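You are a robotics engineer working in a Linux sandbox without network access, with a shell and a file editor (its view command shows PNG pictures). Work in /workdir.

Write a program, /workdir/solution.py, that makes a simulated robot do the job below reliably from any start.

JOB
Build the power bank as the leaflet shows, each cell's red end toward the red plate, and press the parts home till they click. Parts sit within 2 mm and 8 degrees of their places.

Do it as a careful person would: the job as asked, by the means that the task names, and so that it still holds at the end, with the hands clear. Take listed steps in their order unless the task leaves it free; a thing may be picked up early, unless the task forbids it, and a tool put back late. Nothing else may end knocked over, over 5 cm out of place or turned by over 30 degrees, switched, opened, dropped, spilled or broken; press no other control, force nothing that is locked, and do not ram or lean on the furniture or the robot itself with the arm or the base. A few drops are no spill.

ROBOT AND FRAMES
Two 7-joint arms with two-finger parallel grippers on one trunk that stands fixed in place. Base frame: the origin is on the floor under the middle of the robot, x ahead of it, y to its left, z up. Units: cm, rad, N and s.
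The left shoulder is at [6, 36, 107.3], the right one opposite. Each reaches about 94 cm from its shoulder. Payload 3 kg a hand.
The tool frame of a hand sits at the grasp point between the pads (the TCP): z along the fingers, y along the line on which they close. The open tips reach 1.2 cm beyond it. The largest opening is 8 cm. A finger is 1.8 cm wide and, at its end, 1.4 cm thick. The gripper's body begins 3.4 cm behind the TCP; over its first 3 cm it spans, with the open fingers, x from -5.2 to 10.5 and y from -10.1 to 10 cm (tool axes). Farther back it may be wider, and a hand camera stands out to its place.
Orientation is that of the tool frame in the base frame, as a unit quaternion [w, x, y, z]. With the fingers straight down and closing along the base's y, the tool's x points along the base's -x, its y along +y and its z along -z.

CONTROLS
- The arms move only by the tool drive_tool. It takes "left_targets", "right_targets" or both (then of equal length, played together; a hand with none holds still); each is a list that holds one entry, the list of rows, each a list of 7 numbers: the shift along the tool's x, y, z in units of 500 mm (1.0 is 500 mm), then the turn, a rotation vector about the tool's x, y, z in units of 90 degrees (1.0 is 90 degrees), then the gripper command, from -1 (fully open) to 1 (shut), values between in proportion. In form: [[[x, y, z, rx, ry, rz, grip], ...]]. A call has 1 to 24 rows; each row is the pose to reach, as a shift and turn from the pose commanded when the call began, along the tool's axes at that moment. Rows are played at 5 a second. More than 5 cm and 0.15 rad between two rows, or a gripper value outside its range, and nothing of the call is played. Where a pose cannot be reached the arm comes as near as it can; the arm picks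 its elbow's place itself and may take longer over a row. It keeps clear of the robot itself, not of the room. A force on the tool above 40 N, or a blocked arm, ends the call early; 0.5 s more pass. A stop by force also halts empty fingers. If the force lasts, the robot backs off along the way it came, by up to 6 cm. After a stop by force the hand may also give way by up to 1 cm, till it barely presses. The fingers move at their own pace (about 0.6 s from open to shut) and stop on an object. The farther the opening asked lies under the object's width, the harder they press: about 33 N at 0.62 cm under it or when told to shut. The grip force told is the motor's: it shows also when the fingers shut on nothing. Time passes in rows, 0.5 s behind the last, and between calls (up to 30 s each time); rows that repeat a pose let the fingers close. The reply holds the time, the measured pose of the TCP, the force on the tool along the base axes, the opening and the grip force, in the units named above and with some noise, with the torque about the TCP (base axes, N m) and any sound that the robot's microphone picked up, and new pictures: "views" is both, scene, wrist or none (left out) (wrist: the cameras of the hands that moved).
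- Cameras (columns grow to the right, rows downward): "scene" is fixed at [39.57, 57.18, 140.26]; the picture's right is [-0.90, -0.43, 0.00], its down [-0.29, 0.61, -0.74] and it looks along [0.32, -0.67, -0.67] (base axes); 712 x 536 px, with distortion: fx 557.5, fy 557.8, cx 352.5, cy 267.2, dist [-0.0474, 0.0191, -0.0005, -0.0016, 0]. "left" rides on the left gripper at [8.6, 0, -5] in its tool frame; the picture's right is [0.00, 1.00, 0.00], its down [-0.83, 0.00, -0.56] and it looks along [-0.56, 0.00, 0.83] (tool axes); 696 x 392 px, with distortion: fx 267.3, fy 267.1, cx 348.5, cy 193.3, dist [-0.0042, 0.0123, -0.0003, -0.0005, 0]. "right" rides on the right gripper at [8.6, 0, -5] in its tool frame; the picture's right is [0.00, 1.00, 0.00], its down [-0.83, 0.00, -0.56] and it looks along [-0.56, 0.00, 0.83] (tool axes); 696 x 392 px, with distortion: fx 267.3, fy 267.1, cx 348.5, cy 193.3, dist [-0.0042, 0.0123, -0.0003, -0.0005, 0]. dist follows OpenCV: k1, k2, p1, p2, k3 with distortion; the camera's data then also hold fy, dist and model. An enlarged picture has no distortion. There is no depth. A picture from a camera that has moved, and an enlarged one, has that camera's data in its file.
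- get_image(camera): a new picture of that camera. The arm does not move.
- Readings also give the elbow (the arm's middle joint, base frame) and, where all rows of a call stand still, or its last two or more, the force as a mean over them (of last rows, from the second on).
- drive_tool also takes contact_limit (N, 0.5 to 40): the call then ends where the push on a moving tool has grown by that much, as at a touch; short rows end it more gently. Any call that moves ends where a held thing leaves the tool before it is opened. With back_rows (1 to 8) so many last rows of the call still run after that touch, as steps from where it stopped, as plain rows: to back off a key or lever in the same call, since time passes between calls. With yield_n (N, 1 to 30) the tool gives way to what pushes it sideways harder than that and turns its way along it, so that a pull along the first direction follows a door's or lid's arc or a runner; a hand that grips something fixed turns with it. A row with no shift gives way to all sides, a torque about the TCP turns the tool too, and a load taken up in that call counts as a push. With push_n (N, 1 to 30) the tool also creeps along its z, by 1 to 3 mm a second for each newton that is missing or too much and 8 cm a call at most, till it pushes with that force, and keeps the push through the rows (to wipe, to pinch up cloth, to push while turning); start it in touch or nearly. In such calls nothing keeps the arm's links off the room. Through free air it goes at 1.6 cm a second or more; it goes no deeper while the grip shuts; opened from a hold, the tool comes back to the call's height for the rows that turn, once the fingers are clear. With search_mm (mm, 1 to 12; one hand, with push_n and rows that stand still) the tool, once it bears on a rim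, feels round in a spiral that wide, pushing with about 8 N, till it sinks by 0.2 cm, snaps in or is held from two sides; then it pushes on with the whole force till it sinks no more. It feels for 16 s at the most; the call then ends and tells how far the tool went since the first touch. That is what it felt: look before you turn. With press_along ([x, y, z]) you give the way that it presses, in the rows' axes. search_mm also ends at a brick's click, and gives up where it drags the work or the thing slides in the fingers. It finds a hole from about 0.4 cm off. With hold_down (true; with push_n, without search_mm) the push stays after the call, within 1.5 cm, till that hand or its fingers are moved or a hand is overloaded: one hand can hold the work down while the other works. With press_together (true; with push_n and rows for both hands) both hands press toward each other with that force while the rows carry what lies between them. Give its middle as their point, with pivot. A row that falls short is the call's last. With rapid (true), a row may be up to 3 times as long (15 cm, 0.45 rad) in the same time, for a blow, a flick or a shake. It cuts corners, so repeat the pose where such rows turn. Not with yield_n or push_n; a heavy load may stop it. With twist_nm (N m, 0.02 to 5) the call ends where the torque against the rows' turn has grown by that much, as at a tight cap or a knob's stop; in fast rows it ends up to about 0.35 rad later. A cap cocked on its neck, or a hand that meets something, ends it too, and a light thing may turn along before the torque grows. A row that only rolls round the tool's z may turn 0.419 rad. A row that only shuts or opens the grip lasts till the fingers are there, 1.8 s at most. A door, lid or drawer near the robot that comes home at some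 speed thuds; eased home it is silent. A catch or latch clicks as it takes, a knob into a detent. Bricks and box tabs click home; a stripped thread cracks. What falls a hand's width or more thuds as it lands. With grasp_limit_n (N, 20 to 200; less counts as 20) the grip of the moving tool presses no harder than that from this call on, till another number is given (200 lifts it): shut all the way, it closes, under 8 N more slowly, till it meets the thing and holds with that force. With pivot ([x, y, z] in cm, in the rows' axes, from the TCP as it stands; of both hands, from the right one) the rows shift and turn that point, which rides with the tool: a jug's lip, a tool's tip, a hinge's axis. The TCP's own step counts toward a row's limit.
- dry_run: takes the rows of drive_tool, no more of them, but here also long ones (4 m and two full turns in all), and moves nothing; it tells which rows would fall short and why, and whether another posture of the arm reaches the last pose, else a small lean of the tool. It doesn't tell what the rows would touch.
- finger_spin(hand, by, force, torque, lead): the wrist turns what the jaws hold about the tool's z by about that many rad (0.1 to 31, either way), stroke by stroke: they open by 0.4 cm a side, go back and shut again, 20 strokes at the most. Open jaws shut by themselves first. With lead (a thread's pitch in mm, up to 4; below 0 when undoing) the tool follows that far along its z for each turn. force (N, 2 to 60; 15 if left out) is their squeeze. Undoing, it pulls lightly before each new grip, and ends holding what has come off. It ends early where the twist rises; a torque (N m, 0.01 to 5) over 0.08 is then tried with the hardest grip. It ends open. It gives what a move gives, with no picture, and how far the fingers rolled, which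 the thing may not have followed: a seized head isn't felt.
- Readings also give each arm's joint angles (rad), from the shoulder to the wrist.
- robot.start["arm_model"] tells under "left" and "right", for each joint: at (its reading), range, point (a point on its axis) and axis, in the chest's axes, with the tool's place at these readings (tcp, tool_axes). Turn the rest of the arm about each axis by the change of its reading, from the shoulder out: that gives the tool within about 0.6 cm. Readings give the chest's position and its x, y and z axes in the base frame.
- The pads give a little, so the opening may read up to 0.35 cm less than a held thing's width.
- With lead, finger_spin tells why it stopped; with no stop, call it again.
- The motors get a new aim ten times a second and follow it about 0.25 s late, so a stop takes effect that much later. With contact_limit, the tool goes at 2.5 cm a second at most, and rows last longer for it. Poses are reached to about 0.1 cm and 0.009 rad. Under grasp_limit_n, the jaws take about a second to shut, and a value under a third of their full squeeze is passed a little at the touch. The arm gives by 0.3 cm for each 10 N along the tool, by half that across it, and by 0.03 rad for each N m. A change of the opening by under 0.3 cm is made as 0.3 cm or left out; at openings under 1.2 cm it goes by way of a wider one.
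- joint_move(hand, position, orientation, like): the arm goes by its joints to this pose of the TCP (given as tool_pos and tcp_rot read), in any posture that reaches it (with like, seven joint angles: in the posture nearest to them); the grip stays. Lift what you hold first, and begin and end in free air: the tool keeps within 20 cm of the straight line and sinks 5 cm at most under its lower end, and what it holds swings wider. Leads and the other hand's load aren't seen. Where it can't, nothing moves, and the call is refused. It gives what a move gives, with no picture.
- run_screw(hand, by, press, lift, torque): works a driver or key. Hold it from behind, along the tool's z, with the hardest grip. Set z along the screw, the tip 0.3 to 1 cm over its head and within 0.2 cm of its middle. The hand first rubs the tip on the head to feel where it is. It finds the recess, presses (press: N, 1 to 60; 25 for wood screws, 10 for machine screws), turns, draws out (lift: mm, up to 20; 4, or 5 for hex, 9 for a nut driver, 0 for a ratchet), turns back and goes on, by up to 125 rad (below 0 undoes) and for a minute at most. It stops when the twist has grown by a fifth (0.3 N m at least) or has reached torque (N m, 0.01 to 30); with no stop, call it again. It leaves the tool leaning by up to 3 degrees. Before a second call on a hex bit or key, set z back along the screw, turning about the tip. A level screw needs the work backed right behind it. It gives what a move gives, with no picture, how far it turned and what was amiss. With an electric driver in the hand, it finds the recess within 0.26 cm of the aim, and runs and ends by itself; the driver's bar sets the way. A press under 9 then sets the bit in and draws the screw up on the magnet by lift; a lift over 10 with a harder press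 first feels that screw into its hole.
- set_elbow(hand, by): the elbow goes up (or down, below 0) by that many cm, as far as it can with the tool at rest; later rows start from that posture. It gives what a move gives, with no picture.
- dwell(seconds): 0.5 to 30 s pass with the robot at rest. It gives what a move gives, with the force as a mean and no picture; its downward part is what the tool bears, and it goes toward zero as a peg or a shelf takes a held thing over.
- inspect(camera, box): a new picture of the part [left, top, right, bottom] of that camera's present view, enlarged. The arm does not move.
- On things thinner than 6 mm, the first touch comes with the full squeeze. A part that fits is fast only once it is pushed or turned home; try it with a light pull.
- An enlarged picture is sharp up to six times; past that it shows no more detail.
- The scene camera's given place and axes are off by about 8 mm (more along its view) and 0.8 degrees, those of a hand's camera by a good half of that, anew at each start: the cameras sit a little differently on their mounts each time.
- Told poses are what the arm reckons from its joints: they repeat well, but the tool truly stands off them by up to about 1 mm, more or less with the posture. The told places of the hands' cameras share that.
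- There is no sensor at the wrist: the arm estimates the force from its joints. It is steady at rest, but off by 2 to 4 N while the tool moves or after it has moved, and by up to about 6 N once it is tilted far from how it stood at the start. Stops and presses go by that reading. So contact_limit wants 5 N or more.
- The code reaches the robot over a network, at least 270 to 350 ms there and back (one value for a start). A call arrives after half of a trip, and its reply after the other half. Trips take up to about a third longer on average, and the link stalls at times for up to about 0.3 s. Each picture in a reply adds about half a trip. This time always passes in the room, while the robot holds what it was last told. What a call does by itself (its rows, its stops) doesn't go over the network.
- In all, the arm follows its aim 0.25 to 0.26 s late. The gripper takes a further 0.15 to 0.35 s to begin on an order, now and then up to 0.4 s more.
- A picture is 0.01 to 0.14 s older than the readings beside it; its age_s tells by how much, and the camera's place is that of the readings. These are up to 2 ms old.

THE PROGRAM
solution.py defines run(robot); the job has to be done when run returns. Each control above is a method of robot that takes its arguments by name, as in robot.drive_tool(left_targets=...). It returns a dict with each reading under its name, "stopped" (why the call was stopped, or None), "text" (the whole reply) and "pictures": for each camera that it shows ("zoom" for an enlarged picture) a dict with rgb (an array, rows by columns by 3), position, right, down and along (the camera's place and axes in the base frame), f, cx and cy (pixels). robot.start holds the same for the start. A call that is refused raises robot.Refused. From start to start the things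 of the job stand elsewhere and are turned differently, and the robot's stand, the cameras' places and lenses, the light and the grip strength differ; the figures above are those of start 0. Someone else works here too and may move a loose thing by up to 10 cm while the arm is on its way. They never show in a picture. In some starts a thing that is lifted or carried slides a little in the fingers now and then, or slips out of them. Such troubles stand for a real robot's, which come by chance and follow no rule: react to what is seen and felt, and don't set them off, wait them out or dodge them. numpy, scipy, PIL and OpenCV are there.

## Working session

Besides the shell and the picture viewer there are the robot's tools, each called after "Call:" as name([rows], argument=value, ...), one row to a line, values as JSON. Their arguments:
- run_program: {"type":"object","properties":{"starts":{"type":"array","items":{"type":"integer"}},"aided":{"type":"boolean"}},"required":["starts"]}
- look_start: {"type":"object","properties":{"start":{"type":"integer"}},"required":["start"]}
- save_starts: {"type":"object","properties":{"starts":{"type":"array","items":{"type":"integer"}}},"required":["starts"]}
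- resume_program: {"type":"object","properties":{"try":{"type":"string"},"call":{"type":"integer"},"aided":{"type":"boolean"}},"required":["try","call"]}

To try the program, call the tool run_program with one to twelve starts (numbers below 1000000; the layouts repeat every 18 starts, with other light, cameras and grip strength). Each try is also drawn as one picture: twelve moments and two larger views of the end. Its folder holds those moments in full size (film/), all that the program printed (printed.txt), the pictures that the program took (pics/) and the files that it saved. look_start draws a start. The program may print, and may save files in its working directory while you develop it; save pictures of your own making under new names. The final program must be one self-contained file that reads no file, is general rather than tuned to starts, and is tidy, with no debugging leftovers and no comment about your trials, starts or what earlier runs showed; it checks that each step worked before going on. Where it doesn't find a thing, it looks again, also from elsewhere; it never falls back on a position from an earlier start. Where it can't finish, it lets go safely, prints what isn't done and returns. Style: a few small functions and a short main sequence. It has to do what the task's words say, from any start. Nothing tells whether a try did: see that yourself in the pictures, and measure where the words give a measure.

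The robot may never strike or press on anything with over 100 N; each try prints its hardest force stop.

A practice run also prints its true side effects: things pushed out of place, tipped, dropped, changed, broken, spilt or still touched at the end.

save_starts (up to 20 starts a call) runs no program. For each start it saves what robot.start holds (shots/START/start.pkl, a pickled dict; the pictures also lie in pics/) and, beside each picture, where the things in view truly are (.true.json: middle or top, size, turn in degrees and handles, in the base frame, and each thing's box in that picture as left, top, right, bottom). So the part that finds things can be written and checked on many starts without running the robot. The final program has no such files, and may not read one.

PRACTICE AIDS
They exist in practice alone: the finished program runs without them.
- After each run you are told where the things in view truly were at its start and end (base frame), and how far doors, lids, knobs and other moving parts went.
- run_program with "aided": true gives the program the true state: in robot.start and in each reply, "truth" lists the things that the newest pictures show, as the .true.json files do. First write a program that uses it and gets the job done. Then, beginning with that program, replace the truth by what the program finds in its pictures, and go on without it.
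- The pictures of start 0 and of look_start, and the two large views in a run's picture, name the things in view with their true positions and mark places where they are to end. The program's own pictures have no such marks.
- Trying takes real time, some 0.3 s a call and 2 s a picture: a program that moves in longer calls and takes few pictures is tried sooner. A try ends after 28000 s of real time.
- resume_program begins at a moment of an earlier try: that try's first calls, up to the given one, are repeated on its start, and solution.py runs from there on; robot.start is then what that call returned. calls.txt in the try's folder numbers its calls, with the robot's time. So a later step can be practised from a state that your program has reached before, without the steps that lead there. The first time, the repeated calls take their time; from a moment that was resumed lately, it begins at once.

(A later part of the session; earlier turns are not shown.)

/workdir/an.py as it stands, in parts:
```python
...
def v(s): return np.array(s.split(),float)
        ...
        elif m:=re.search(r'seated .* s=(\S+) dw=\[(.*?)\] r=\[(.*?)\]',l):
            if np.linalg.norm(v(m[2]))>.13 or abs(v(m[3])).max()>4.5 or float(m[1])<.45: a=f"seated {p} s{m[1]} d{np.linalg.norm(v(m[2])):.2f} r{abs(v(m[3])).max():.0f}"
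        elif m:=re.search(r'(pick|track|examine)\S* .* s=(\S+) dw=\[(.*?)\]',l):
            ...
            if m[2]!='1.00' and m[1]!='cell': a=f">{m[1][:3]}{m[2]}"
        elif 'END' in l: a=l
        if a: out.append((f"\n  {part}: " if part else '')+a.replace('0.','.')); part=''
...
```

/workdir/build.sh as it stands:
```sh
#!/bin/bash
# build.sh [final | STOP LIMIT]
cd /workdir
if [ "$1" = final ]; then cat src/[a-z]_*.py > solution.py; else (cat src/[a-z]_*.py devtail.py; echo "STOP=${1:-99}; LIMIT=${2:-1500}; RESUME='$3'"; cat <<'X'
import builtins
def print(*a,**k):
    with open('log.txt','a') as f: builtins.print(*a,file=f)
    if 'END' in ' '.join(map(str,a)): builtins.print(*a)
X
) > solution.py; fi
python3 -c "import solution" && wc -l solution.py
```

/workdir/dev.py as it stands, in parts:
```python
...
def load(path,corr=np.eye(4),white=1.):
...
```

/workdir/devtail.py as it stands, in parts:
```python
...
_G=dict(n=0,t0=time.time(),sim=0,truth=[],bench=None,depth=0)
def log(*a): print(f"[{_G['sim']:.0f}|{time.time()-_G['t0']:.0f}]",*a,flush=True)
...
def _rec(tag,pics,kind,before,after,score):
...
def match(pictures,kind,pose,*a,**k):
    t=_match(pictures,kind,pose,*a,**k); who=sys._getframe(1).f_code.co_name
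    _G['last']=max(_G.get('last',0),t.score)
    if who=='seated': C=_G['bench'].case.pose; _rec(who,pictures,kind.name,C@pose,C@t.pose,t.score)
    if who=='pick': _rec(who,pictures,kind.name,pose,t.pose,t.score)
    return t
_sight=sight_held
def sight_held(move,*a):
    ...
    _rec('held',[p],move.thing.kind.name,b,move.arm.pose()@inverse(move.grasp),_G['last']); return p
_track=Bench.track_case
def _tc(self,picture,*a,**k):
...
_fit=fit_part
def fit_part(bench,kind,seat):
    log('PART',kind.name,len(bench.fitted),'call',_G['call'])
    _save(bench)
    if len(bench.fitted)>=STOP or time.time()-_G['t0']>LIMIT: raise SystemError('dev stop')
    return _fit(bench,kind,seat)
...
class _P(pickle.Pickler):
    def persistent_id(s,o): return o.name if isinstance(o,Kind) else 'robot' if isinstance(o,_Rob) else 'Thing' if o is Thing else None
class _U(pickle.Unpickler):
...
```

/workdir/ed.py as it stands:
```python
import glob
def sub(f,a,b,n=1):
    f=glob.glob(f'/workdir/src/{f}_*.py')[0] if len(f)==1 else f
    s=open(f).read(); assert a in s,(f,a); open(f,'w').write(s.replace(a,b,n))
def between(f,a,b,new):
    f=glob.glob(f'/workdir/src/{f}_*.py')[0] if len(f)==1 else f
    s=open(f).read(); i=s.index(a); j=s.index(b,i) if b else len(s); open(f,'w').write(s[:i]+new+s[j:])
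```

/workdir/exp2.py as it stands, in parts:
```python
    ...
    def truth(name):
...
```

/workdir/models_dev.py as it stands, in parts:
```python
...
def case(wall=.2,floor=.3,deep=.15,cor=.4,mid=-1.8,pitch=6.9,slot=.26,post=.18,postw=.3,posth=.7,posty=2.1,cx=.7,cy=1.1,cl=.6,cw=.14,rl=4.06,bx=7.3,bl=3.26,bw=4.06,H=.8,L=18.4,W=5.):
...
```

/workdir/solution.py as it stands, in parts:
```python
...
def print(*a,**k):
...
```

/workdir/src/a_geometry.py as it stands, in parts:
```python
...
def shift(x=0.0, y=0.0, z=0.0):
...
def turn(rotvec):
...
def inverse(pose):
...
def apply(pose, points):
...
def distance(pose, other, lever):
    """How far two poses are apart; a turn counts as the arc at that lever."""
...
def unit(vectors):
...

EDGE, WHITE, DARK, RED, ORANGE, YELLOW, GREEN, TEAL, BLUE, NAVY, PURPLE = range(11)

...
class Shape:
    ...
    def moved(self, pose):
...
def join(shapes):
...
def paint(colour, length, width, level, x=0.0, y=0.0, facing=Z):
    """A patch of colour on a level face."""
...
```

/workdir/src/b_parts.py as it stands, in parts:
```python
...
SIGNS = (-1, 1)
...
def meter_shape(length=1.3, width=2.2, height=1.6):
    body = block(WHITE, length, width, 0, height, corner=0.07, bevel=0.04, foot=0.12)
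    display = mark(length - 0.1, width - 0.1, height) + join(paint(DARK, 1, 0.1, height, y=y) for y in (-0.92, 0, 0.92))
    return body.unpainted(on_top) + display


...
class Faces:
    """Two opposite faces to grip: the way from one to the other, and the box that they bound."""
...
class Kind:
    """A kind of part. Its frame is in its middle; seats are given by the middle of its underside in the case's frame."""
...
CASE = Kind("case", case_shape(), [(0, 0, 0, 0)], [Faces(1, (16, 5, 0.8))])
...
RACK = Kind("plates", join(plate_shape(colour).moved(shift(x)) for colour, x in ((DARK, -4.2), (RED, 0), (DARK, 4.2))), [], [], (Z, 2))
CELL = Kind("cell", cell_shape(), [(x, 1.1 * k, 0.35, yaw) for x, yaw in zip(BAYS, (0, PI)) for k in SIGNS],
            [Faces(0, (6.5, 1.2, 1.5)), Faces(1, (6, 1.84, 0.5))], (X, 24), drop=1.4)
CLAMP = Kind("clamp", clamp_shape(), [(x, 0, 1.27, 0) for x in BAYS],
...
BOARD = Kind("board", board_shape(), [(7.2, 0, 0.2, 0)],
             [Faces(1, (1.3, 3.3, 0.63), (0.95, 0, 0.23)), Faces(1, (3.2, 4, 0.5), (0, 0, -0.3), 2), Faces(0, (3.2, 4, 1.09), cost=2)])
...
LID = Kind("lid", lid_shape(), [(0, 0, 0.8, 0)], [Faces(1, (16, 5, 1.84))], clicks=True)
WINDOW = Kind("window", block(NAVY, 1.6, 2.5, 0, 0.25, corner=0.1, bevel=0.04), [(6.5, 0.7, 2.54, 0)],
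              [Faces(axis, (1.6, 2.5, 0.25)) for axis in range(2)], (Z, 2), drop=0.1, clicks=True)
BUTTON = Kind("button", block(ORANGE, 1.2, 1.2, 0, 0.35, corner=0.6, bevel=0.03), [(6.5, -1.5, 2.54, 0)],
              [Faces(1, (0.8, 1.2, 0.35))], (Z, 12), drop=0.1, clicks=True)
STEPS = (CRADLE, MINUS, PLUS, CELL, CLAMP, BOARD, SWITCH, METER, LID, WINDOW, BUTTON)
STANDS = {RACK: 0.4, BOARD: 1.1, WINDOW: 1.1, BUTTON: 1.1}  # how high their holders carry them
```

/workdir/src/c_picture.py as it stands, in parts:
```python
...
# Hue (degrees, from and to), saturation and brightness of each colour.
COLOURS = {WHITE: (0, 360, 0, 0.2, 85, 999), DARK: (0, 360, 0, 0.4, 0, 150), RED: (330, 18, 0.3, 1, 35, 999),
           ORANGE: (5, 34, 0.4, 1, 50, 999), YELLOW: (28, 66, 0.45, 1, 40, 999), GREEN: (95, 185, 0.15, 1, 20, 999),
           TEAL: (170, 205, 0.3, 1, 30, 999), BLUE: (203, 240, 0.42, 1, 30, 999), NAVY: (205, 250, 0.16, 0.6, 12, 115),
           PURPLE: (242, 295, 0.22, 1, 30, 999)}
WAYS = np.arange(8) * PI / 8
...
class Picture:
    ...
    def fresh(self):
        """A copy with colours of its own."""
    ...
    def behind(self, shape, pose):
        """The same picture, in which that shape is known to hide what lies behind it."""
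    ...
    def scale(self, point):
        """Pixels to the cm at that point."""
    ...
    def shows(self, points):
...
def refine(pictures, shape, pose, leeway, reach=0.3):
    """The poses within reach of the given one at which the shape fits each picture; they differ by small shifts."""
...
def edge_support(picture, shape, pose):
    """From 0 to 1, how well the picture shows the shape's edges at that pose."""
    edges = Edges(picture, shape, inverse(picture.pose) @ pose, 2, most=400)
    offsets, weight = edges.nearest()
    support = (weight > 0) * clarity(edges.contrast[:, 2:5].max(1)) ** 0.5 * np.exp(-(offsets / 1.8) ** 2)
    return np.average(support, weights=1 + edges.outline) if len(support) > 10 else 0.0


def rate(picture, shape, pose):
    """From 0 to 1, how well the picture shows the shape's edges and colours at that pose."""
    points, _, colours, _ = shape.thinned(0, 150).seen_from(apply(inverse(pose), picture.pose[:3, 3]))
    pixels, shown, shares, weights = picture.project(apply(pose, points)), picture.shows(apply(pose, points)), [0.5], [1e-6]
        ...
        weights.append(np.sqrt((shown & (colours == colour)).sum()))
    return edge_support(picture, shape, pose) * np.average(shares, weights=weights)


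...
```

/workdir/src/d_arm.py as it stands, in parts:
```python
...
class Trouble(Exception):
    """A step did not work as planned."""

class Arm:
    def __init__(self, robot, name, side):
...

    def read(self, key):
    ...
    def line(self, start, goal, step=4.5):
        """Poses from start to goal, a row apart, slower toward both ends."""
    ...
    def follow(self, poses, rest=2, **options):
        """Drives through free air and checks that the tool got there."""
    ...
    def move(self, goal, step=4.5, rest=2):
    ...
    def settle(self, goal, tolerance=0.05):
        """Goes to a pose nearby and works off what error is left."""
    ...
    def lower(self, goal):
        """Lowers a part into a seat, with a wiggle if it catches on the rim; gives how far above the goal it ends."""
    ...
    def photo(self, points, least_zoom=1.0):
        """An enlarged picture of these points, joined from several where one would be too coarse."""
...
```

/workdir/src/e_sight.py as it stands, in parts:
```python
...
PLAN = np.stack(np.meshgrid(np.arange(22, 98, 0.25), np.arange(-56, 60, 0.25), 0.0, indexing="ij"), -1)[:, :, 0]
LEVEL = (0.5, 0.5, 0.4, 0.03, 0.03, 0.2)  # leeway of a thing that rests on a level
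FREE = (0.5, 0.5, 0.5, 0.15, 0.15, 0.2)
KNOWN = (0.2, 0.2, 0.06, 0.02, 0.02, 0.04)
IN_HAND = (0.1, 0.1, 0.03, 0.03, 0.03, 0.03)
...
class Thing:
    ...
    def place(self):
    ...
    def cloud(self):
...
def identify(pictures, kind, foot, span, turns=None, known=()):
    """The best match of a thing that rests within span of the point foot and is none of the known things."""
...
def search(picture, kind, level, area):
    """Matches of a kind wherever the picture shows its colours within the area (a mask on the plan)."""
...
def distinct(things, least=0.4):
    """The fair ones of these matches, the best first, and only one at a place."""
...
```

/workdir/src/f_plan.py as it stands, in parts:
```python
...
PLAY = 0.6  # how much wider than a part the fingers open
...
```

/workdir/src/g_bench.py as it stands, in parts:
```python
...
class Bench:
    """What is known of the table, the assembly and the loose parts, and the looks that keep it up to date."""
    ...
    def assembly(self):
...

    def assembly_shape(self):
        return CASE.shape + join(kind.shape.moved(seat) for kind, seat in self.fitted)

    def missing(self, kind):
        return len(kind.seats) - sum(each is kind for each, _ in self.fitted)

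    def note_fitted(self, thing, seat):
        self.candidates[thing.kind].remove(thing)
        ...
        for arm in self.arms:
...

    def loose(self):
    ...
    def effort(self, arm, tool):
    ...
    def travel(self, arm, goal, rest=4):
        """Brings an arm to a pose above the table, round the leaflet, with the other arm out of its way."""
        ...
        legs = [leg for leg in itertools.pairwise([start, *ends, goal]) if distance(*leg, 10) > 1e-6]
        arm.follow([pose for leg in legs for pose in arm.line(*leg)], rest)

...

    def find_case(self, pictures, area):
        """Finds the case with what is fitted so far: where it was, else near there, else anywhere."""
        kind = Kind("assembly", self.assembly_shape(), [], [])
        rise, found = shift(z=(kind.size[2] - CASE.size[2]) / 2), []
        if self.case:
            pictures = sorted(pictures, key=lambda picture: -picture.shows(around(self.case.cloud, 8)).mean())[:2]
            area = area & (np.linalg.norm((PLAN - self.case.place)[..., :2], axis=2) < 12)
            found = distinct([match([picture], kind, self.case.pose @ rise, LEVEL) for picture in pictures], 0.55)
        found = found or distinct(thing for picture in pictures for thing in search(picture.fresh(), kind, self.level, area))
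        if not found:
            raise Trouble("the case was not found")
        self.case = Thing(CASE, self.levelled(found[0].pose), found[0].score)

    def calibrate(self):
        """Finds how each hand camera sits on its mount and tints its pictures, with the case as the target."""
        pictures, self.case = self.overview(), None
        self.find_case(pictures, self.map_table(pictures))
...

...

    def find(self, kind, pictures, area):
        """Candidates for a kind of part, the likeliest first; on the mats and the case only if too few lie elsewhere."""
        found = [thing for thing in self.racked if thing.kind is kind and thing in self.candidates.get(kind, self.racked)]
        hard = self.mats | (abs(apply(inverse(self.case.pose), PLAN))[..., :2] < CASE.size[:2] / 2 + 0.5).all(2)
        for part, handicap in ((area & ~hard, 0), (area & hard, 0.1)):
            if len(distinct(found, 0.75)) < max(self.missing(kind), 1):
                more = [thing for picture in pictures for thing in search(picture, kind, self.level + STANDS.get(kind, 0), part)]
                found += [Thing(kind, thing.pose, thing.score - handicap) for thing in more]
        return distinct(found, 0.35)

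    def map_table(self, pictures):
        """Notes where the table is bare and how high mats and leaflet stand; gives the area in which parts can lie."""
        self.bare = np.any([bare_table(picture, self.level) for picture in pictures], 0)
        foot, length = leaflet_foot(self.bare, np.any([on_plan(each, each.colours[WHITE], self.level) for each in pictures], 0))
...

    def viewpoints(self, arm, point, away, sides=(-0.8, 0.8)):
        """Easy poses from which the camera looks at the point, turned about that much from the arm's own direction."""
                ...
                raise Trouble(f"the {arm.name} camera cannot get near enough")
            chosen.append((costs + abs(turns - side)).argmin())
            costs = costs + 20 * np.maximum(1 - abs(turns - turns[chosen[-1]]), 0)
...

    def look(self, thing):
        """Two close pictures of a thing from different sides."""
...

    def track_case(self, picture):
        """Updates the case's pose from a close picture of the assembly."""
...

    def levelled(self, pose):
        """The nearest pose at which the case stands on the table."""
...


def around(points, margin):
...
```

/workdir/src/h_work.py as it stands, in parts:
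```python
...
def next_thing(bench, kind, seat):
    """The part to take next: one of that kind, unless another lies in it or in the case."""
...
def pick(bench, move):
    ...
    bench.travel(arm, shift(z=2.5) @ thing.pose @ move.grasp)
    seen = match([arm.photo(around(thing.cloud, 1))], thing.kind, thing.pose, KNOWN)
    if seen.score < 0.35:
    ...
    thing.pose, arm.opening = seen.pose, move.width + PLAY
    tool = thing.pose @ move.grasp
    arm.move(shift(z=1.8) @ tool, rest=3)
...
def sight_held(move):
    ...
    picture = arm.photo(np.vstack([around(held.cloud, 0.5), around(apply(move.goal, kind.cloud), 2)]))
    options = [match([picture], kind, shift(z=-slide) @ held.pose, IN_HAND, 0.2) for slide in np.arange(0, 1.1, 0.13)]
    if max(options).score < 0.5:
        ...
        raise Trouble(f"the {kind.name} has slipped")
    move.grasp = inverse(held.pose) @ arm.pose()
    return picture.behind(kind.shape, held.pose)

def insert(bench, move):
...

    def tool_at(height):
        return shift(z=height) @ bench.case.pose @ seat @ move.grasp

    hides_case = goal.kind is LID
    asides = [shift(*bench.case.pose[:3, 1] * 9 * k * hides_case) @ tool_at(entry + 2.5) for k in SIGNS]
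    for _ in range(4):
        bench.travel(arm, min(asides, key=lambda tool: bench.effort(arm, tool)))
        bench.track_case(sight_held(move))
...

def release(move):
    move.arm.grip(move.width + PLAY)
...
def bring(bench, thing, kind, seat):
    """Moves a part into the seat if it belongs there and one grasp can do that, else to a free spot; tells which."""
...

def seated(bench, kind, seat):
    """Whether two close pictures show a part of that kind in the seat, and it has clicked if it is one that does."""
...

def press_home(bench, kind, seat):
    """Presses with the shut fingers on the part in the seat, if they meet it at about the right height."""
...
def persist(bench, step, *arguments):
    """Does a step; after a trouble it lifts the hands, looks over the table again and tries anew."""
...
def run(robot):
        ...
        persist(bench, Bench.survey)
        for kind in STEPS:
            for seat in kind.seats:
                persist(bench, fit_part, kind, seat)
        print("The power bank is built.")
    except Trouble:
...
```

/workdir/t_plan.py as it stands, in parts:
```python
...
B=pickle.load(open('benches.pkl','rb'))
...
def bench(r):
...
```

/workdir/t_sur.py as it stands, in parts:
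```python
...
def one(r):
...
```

View /workdir/pics/p1.png

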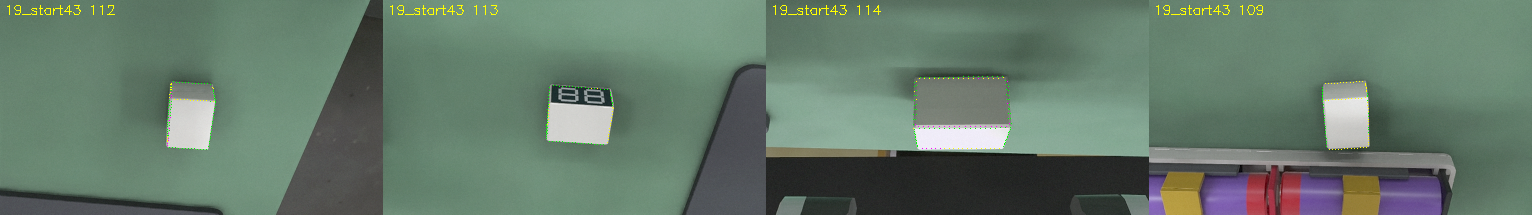

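```bash
cd /workdir && grep -B7 "fell short" runs/019_start72/log.txt | cut -c1-150 | tail -8; cat > e4.py <<'E'
from ed import *
sub('a','NAVY, PURPLE = range(11)','NAVY, PURPLE, BLACK = range(12)')
sub('c','PURPLE: (242, 295, 0.22, 1, 30, 999)}','PURPLE: (242, 295, 0.22, 1, 30, 999), BLACK: (0, 360, 0, 1, 0, 75)}')
sub('c','(0, 360, 0, 0.2, 85, 999)','(0, 360, 0, 0.2, 78, 999)')
sub('b','join(paint(DARK, 1, 0.1, height, y=y)','join(paint(BLACK, 1, 0.1, height, y=y)')
sub('b','Faces(1, (6, 1.84, 0.5))]','Faces(1, (6, 1.84, 0.5), cost=4)]')
sub('c','''at that pose."""
    points, _, colours''','''at that pose; from near, edges tell more."""
    points, _, colours''')
sub('c','''    return edge_support(picture, shape, pose) * np.average(shares, weights=weights)
''','''    least = np.interp(picture.scale(pose[:3, 3]), (22, 35), (0, 0.4))
    return edge_support(picture, shape, pose) * (least + (1 - least) * np.average(shares, weights=weights))


def locate(picture, shape, pose, leeway):
    """The pose at which the shape fits best, sought from several places round the given one."""
    starts = [pose] + [shift(*0.15 * k * unit(axis * (1, 1, 0))) @ pose for k in SIGNS for axis in pose[:3, :3].T if abs(axis[2]) < 0.7]
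    return max((refine([picture], shape, start, leeway, 0.2)[0] for start in starts), key=lambda each: edge_support(picture, shape, each))
''')
between('g','    def track_case(','    def levelled','''    def case_in(self, picture):
        """The case's pose by a close picture of the assembly."""
        shape = self.assembly_shape()
        pose = locate(picture, shape, self.levelled(self.case.pose), (0.2, 0.2, 0.04, 0.005, 0.005, 0.03))
        if edge_support(picture, shape, pose) < 0.42:
            raise CaseMoved("the case is not where it was")
        return pose

    def look_for_case(self, arm):
        self.travel(arm, self.viewpoints(arm, self.case.place, 36, [0.0])[0])
        self.find_case([arm.photo(around(self.case.cloud, 11), 2.5)], True)

''')
sub('d','''class Arm:''','''class CaseMoved(Trouble):
    """The case is not where it was last seen."""


class Arm:''')
between('g','    def find_case(','    def calibrate','''    def find_case(self, pictures, area):
        """Finds the case with what is fitted so far, and maybe the next part: where it was, else near there."""
        if self.case:
            pictures = sorted(pictures, key=lambda picture: -picture.shows(around(self.case.cloud, 8)).mean())[:2]
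            area = area & (np.linalg.norm((PLAN - self.case.place)[..., :2], axis=2) < 12)
        for count in (len(self.fitted), len(self.fitted) + 1):
            kind = Kind("assembly", built(count), [], [])
            rise = shift(z=(kind.size[2] - CASE.size[2]) / 2)
            found = distinct([match([picture], kind, self.case.pose @ rise, LEVEL) for picture in pictures if self.case], 0.55)
            if found := found or distinct(thing for each in pictures for thing in search(each.fresh(), kind, self.level, area)):
                self.case = Thing(CASE, self.levelled(found[0].pose), found[0].score)
                return
        if not self.case:
            raise Trouble("the case was not found")

''')
between('g','    def assembly_shape(','    def missing','''    def assembly_shape(self):
        return built(len(self.fitted))

''')
sub('b','''STANDS = {RACK: 0.4, BOARD: 1.1, WINDOW: 1.1, BUTTON: 1.1}  # how high their holders carry them
''','''ORDER = [(kind, seat) for kind in STEPS for seat in kind.seats]
STANDS = {RACK: 0.4, BOARD: 1.1, WINDOW: 1.1, BUTTON: 1.1}  # how high their holders carry them


def built(count):
    """The shape of the case with that many parts in it."""
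    return CASE.shape + join(kind.shape.moved(seat) for kind, seat in ORDER[:count])
''')
sub('h','''        for kind in STEPS:
            for seat in kind.seats:
                persist(bench, fit_part, kind, seat)
''','''        for kind, seat in ORDER:
            persist(bench, fit_part, kind, seat)
''')
between('g','    def find(self','    def map_table','''    def find(self, kind, pictures, area):
        """Candidates for a kind of part, the likeliest first; less likely places are searched only while too few are found."""
        found = [thing for thing in self.racked if thing.kind is kind and thing in self.candidates.get(kind, self.racked)]
        on_case = (abs(apply(inverse(self.case.pose), PLAN))[..., :2] < CASE.size[:2] / 2 + 0.5).all(2)
        usual, crowded = STANDS.get(kind, 0), self.mats | on_case
        passes = [(~crowded, usual, 0, 0.75), (crowded, usual, 0.1, 0.75), (area, 0.5 * (not usual), 0.1, 0.55), (on_case, 2.2, 0.15, 0.55)]
        for part, height, handicap, good in passes:
            if len(distinct(found, good)) < max(self.missing(kind), 1):
                more = [thing for picture in pictures for thing in search(picture, kind, self.level + height, area & part)]
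                found += [Thing(kind, thing.pose, thing.score - handicap) for thing in more]
        return distinct(found, 0.3)

''')
sub('g','''            chosen.append((costs + abs(turns - side)).argmin())''','''            chosen.append((costs + abs(turns - side - 0.7 * np.sin(2 * self.surveys - 4))).argmin())''')
between('h','    seen = match([arm.photo(around(thing.cloud, 1))]','    tool = thing.pose @ move.grasp','''    picture = arm.photo(around(thing.cloud, 1))
    for other in bench.assembly() + bench.loose():
        picture = picture if other is thing else picture.behind(other.kind.shape, other.pose)
    if picture.shows(thing.cloud[::5]).mean() > 0.5:
        pose = locate(picture, thing.kind.shape, thing.pose, KNOWN)
        if rate(picture, thing.kind.shape, pose) < 0.3:
            arm.shunned.append(arm.pose())
            raise Trouble(f"the {thing.kind.name} is not where it was")
        thing.pose = pose
    arm.opening = move.width + PLAY
''')
between('h','    options = [match','    move.grasp = inverse(held.pose) @ arm.pose()\n    return picture','''    starts = [shift(z=-slide) @ held.pose for slide in np.arange(0, 1.1, 0.13)]
    starts += [arm.pose() @ turn(tip * Y) @ inverse(move.grasp) for tip in (-0.2, -0.1, 0.1, 0.2)]
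    options = [match([picture], kind, start, IN_HAND, 0.2) for start in starts]
    if max(options).score < 0.3:
        options.append(identify([picture], kind, held.place, 1.0, [shift(*-held.place) @ held.pose]))
    held = max(options, key=lambda each: each.score * (1 - np.linalg.norm((each.place - held.place)[:2]) / 2 + 0.1 * (each is options[0])))
    if edge_support(picture, kind.shape, held.pose) < 0.4:
        raise Trouble(f"the {kind.name} has slipped")
''')
between('h','    for _ in range(4):\n        bench.travel(arm, min(asides','def release','''    for _ in range(5):
        try:
            bench.travel(arm, min((shift(*bench.case.pose[:3, 1] * aside * k) @ tool_at(entry + 2.5) for k in SIGNS), key=effort))
            bench.case.pose = bench.case_in(sight_held(move))
            arm.move(tool_at(entry + 2.5), rest=0)
            arm.move(tool_at(entry), 1.0, rest=4)
            picture = sight_held(move)
            if aside or distance(bench.case_in(picture) @ seat, bench.case.pose @ seat, 2) < 0.3:
                arm.settle(tool_at(entry))
                if arm.lower(tool_at(move.drop)) < 0.3:
                    return arm.settle(tool_at(move.drop), 0.05 if move.drop > 0.15 else 1)
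        except CaseMoved:
            bench.look_for_case(next(other for other in bench.arms if other is not arm))
    raise Trouble(f"the {goal.kind.name} does not go into its seat")


''')
between('h','    hides_case = goal.kind is LID','    for _ in range(5)','''    aside = 9 * (goal.kind is LID)  # the lid would hide the case from the camera
''')
sub('h','''min((shift(*bench.case.pose[:3, 1] * aside * k) @ tool_at(entry + 2.5) for k in SIGNS), key=effort))''','''min((tool_at(entry + 2.5, k * aside) for k in SIGNS), key=lambda tool: bench.effort(arm, tool)))''')
sub('h','''    def tool_at(height):
        return shift(z=height) @ bench.case.pose @ seat @ move.grasp''','''    def tool_at(height, beside=0.0):
        return bench.case.pose @ shift(0, beside, height) @ seat @ move.grasp''')
between('h','def seated(','def press_home','''def offset_from(bench, kind, seat):
    """How far a part of that kind is from the seat, by two close pictures; infinite if they show none there."""
    pictures = []
    for picture in bench.look(Thing(kind, bench.case.pose @ seat)):
        bench.case.pose = bench.case_in(picture.behind(kind.shape, bench.case.pose @ seat))
        pictures.append(picture.behind(bench.assembly_shape(), bench.case.pose))
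        pictures[-1].pose = inverse(bench.case.pose) @ picture.pose
    seen = max(match(pictures, kind, shift(z=z) @ seat, FREE, 0.2) for z in (0, -0.15, 0.15))
    return misfit(seen, seat) if seen.score > (0.25 if kind is WINDOW else 0.5) else np.inf


''')
between('h','def fit_part','def persist','''def secure(bench, kind, seat):
    """Presses the part in the seat home, if it lies well; tells whether it then sits in its place."""
    if kind.clicks and not bench.clicked() and offset_from(bench, kind, shift(z=0.08) @ seat) > (0.3 if kind is LID else 0.2):
        return False
    press_home(bench, kind, seat)
    return bench.clicked() >= kind.clicks and offset_from(bench, kind, seat) < (0.4 if kind.clicks else 0.2)


def fit_part(bench, kind, seat):
    """Brings a part of that kind into the seat and secures it there."""
    for attempt in range(8):
        thing = next_thing(bench, kind, seat)
        lies_there = thing.kind is kind and misfit(thing, bench.case.pose @ seat) < 0.3 and (attempt % 3 < 2 or bench.clicked())
        if (lies_there or bring(bench, thing, kind, seat)) and secure(bench, kind, seat):
            return bench.note_fitted(thing, seat)
    raise Trouble(f"the {kind.name} is not in its seat")


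''')
sub('g','''    def note_fitted''','''    def clicked(self):
        """Whether a click was heard since the last part was fitted."""
        return any(arm.clicks for arm in self.arms)

    def note_fitted''')
sub('g','''        arm.follow([pose for leg in legs for pose in arm.line(*leg)], rest)''','''        step = 2.5 if arm.read("gripper_force") > 5 else 4.5
        arm.follow([pose for leg in legs for pose in arm.line(*leg, step)], rest)''')
between('devtail.py','_track=Bench.track_case','_look=','''_track=Bench.case_in
def _tc(self,picture,*a,**k):
    b=q=self.case.pose
    try: q=_track(self,picture,*a,**k); return q
    finally: _rec('track',[picture],'case',b,q,edge_support(picture,self.assembly_shape(),q))
Bench.case_in=_tc
_loc=locate
def locate(picture,shape,pose,*a):
    q=_loc(picture,shape,pose,*a)
    if sys._getframe(1).f_code.co_name!='case_in': _rec('pick',[picture],next(k.name for k in STEPS if k.shape is shape),pose,q,rate(picture,shape,q))
    return q
_mis=misfit
def misfit(t,pose):
    if sys._getframe(1).f_code.co_name=='offset_from': C=_G['bench'].case.pose; _rec('seated',_G['look'],t.kind.name,C@pose,C@t.pose,t.score)
    return _mis(t,pose)
_off=offset_from
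def offset_from(*a):
    r=_off(*a)
    if r>.15: log(f'  OFFSET {r:.2f} p[{_G["n"]}]')
    return r
''')
between('devtail.py',"    if who=='seated'","    return t\n_sight",'')
sub('devtail.py',"_G['last']=max(_G.get('last',0),t.score)","_G['last']=max(_G.get('last',0),t.score)")
sub('an.py',"        elif 'END' in l","        elif 'OFFSET' in l or 'DROP' in l: a=l.split('] ',1)[1].strip()\n        elif 'END' in l")
sub('an.py',"np.linalg.norm(v(m[2]))>.13 or ","")
E
python3 e4.py && ./build.sh 99 4000 && (time python3 t_sur.py) 2>&1 | tail -22 | cut -c1-7,27-140
```

```text
[428|361]   held minus plate p[43] s=0.88 dw=[ 0.01 -0.03  0.  ] r=[ 0.3  0.3 -0. ] true_err=[ 0.01 -0.04 -0.08]
[428|361]   track case p[43] s=0.78 dw=[-0.25 -0.01  0.09] r=[ 0.  -0.2 -0.7] true_err=[-0.02 -0.05  0.  ]
[433|368]   held minus plate p[44] s=0.84 dw=[0.   0.02 0.  ] r=[-0.3 -0.1 -0.1] true_err=[ 0.04 -0.03  0.01]
[433|369]   track case p[44] s=0.69 dw=[ 0.21  0.05 -0.08] r=[-0.   0.1  0.5] true_err=[ 0.19  0.   -0.08]
[442|379]   feel lower #211 from [-0.08  0.04  0.87] end [ 0.06 -0.03  0.21] r=[ 0.1 -0.3  0. ] F=[-3.1 -0.3  5.3] gap=0.13
[449|389]   feel lower #213 from [ 0.05 -0.06  0.21] end [ 0.02 -0.06  0.2 ] r=[-0.3 -0.4 -0.2] F=[-1.3  0.2  7.1] gap=0.13
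[456|401]   feel lower #215 from [ 0.05 -0.06  0.19] end [ 0.04 -0.02  0.19] r=[ 0.3 -0.2 -0.4] F=[-2.4 -0.7  8.6] gap=0.13
Trying again: the left arm fell short
1570 solution.py
38 17s lid 80/0 cell 81/0 crad 84/32 boar 76/31 clam 89/0 minu 100/0 plus 100/0 mete 86/52 wind 63/0 swit 71/0 butt 81/55
39 25s lid 76/0 cell 84/0 crad 86/46 boar 80/31 clam 91/0 minu 100/0 plus 100/0 mete 80/56 wind 72/33 swit 58/0 butt 86/5
41 18s lid 87/33 cell 79/0 crad 91/31 boar 75/43 clam 92/0 minu 100/0 plus 100/0 mete 92/56 wind 65/0 swit 74/0 butt 86/4
40 27s lid 87/0 cell 75/0 crad 73/41 boar 79/37 clam 90/0 minu 100/0 plus 100/0 mete 89/66 wind 82/0 swit 67/0 butt 84/42
42 15s lid 88/0 cell 79/0 crad 84/0 boar 75/32 clam 85/0 minu 100/0 plus 100/0 mete 91/59 wind 58/0 swit 88/0 butt 84/55 
43 19s lid 89/0 cell 81/0 crad 90/36 boar 67/46 clam 82/0 minu 100/0 plus 100/0 mete 94/72 wind 69/0 swit 67/0 butt 84/41
44 17s lid 89/0 cell 82/0 crad 79/31 boar 73/47 clam 91/0 minu 100/0 plus 100/0 mete 77/70!! wind 77/34 swit 65/0 butt 83
45 21s lid 85/0 cell 91/0 crad 96/40 boar 71/38 clam 90/0 minu 100/0 plus 100/0 mete 91/61 wind 74/0 swit 84/0 butt 78/33
46 16s lid 87/0 cell 78/0 crad 94/0 boar 75/33 clam 89/0 minu 100/0 plus 100/0 mete 90/58 wind 68/0 swit 83/0 butt 88/44 
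47 18s lid 89/0 cell 85/0 crad 89/0 boar 75/0 clam 87/0 minu 100/0 plus 100/0 mete 94/48 wind 72/0 swit 58/0 butt 78/73 w
49 18s lid 86/0 cell 72/0 crad 88/31 boar 78/36 clam 88/0 minu 100/0 plus 100/0 mete 85/66 wind 71/0 swit 82/0 butt 82/53
48 30s lid 89/0 cell 86/0 crad 90/37 boar 78/30 clam 91/0 minu 100/0 plus 100/0 mete 73/71!! wind 59/0 swit 79/0 butt 74/
50 20s lid 88/0 cell 91/0 crad 87/32 boar 70/41 clam 90/0 minu 100/0 plus 100/0 mete 91/67 wind 59/0 swit 55/49 butt 89/6
51 37s lid 80/0 cell 85/0 crad 88/0 boar 74/46 clam 88/0 minu 100/0 plus 100/0 mete 75/67 wind 54/0 swit 79/0 butt 87/33 
52 20s lid 70/0 cell 87/0 crad 83/31 boar 71/50 clam 88/0 minu 100/0 plus 100/0 mete 87/57 wind 71/0 swit 72/0 butt 85/62
53 18s lid 90/0 cell 88/0 crad 84/32 boar 71/37 clam 84/0 minu 100/0 plus 100/0 mete 86/56 wind 60/0 swit 80/0 butt 79/51
54 29s lid 77/0 cell 89/0 crad 84/0 boar 68/47 clam 90/0 minu 100/0 plus 100/0 mete 74/66!! wind 67/0 swit 80/0 butt 84/6
55 18s lid 86/0 cell 78/0 crad 89/45 boar 81/34 clam 82/0 minu 100/0 plus 100/0 mete 86/58 wind 67/0 swit 77/0 butt 79/33

real	3m
user	6m
sys	0m1
```

```bash
cd /workdir && cat > t_m.py <<'E'
exec(open('t_plan.py').read().split("def bench")[0])
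for r in B:
    tr=json.load(open(r+'/truth.json')); o=''
    for k in ('meter','button'):
      for pose,s in B[r]['candidates'][k][:3]:
        t=min(tr,key=lambda t:np.linalg.norm(np.array(t['centre'])-pose[:3,3])); d=np.linalg.norm(np.array(t['centre'])-pose[:3,3])
        if s>.55 and not(k in t['name'] and d<1) and not (k=='button' and s==B[r]['candidates'][k][0][1]): o+=f" {k[:3]} {s:.2f} {t['name'][-6:]} {d:.0f} @{pose[0,3]:.0f},{pose[1,3]:.0f};"
    if o: print(r[-2:],o)
E
python3 t_m.py
```

```text
39  met 0.56 k case 8 @57,9;
40  met 0.66 cradle 1 @51,-8; met 0.63 cradle 1 @54,-7;
41  met 0.56 cradle 1 @52,3;
42  met 0.59 cradle 1 @48,5; met 0.58 nk lid 7 @48,-19;
43  met 0.72 nk lid 6 @47,-21;
44  met 0.77 nk lid 6 @37,-13; met 0.70 cradle 1 @43,8; met 0.55 cradle 1 @62,4; but 0.55 m cell 4 @62,15;
45  met 0.61 cradle 1 @71,-19; met 0.56 cradle 1 @54,-4;
46  met 0.58 cradle 2 @60,-4;
47  but 0.73  plate 2 @77,20; but 0.70  plate 2 @73,20;
48  met 0.73 cradle 1 @54,3; met 0.64 cradle 1 @56,4;
49  met 0.66 nk lid 7 @51,-13;
50  met 0.67 cradle 2 @49,13; met 0.64 cradle 1 @47,12; but 0.60 m cell 3 @43,36;
51  met 0.67 cradle 1 @59,6; met 0.65 cradle 1 @57,4;
52  met 0.57 cradle 1 @41,5; but 0.62 m cell 3 @58,35;
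53  met 0.56 cradle 2 @60,4;
54  met 0.74 cradle 2 @62,-15; met 0.64  board 8 @67,-20; but 0.67 m cell 3 @51,4; but 0.58  plate 2 @81,9;
55  met 0.58 nk lid 7 @49,-11;
```

```bash
cd /workdir && ls && wc -l src/* && cat build.sh
```

```text
an.py
benches.pkl
build.sh
cal.pkl
collect.py
corr004.npy
cstat.py
dev.py
devlib.py
devtail.py
dims.py
e1.py
e2.py
e3.py
e4.py
ed.py
exp1.py
exp2.py
exp3.py
lg.sh
m0.py
m1.py
m2.py
m3.py
m4.py
models_dev.py
mont.py
old
pics
prof
runs
shots
show.py
solution.py
src
start0
sur.pkl
sur.txt
t_cal.py
t_col.py
t_d1.py
t_d1b.py
t_d2.py
t_dep.py
t_ex.py
t_g.py
t_l6.py
t_m.py
t_plan.py
t_rel.py
t_sur.py
t_trk.py
t_win.py
truthall.py
truthall.txt
x006.npy
  215 src/a_geometry.py
  152 src/b_parts.py
  243 src/c_picture.py
  146 src/d_arm.py
  140 src/e_sight.py
  129 src/f_plan.py
  194 src/g_bench.py
  226 src/h_work.py
 1445 total
#!/bin/bash
# build.sh [final | STOP LIMIT]
cd /workdir
if [ "$1" = final ]; then cat src/[a-z]_*.py > solution.py; else (cat src/[a-z]_*.py devtail.py; echo "STOP=${1:-99}; LIMIT=${2:-1500}; RESUME='$3'"; cat <<'X'
import builtins
def print(*a,**k):
    with open('log.txt','a') as f: builtins.print(*a,file=f)
    if 'END' in ' '.join(map(str,a)): builtins.print(*a)
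X
) > solution.py; fi
python3 -c "import solution" && wc -l solution.py
```

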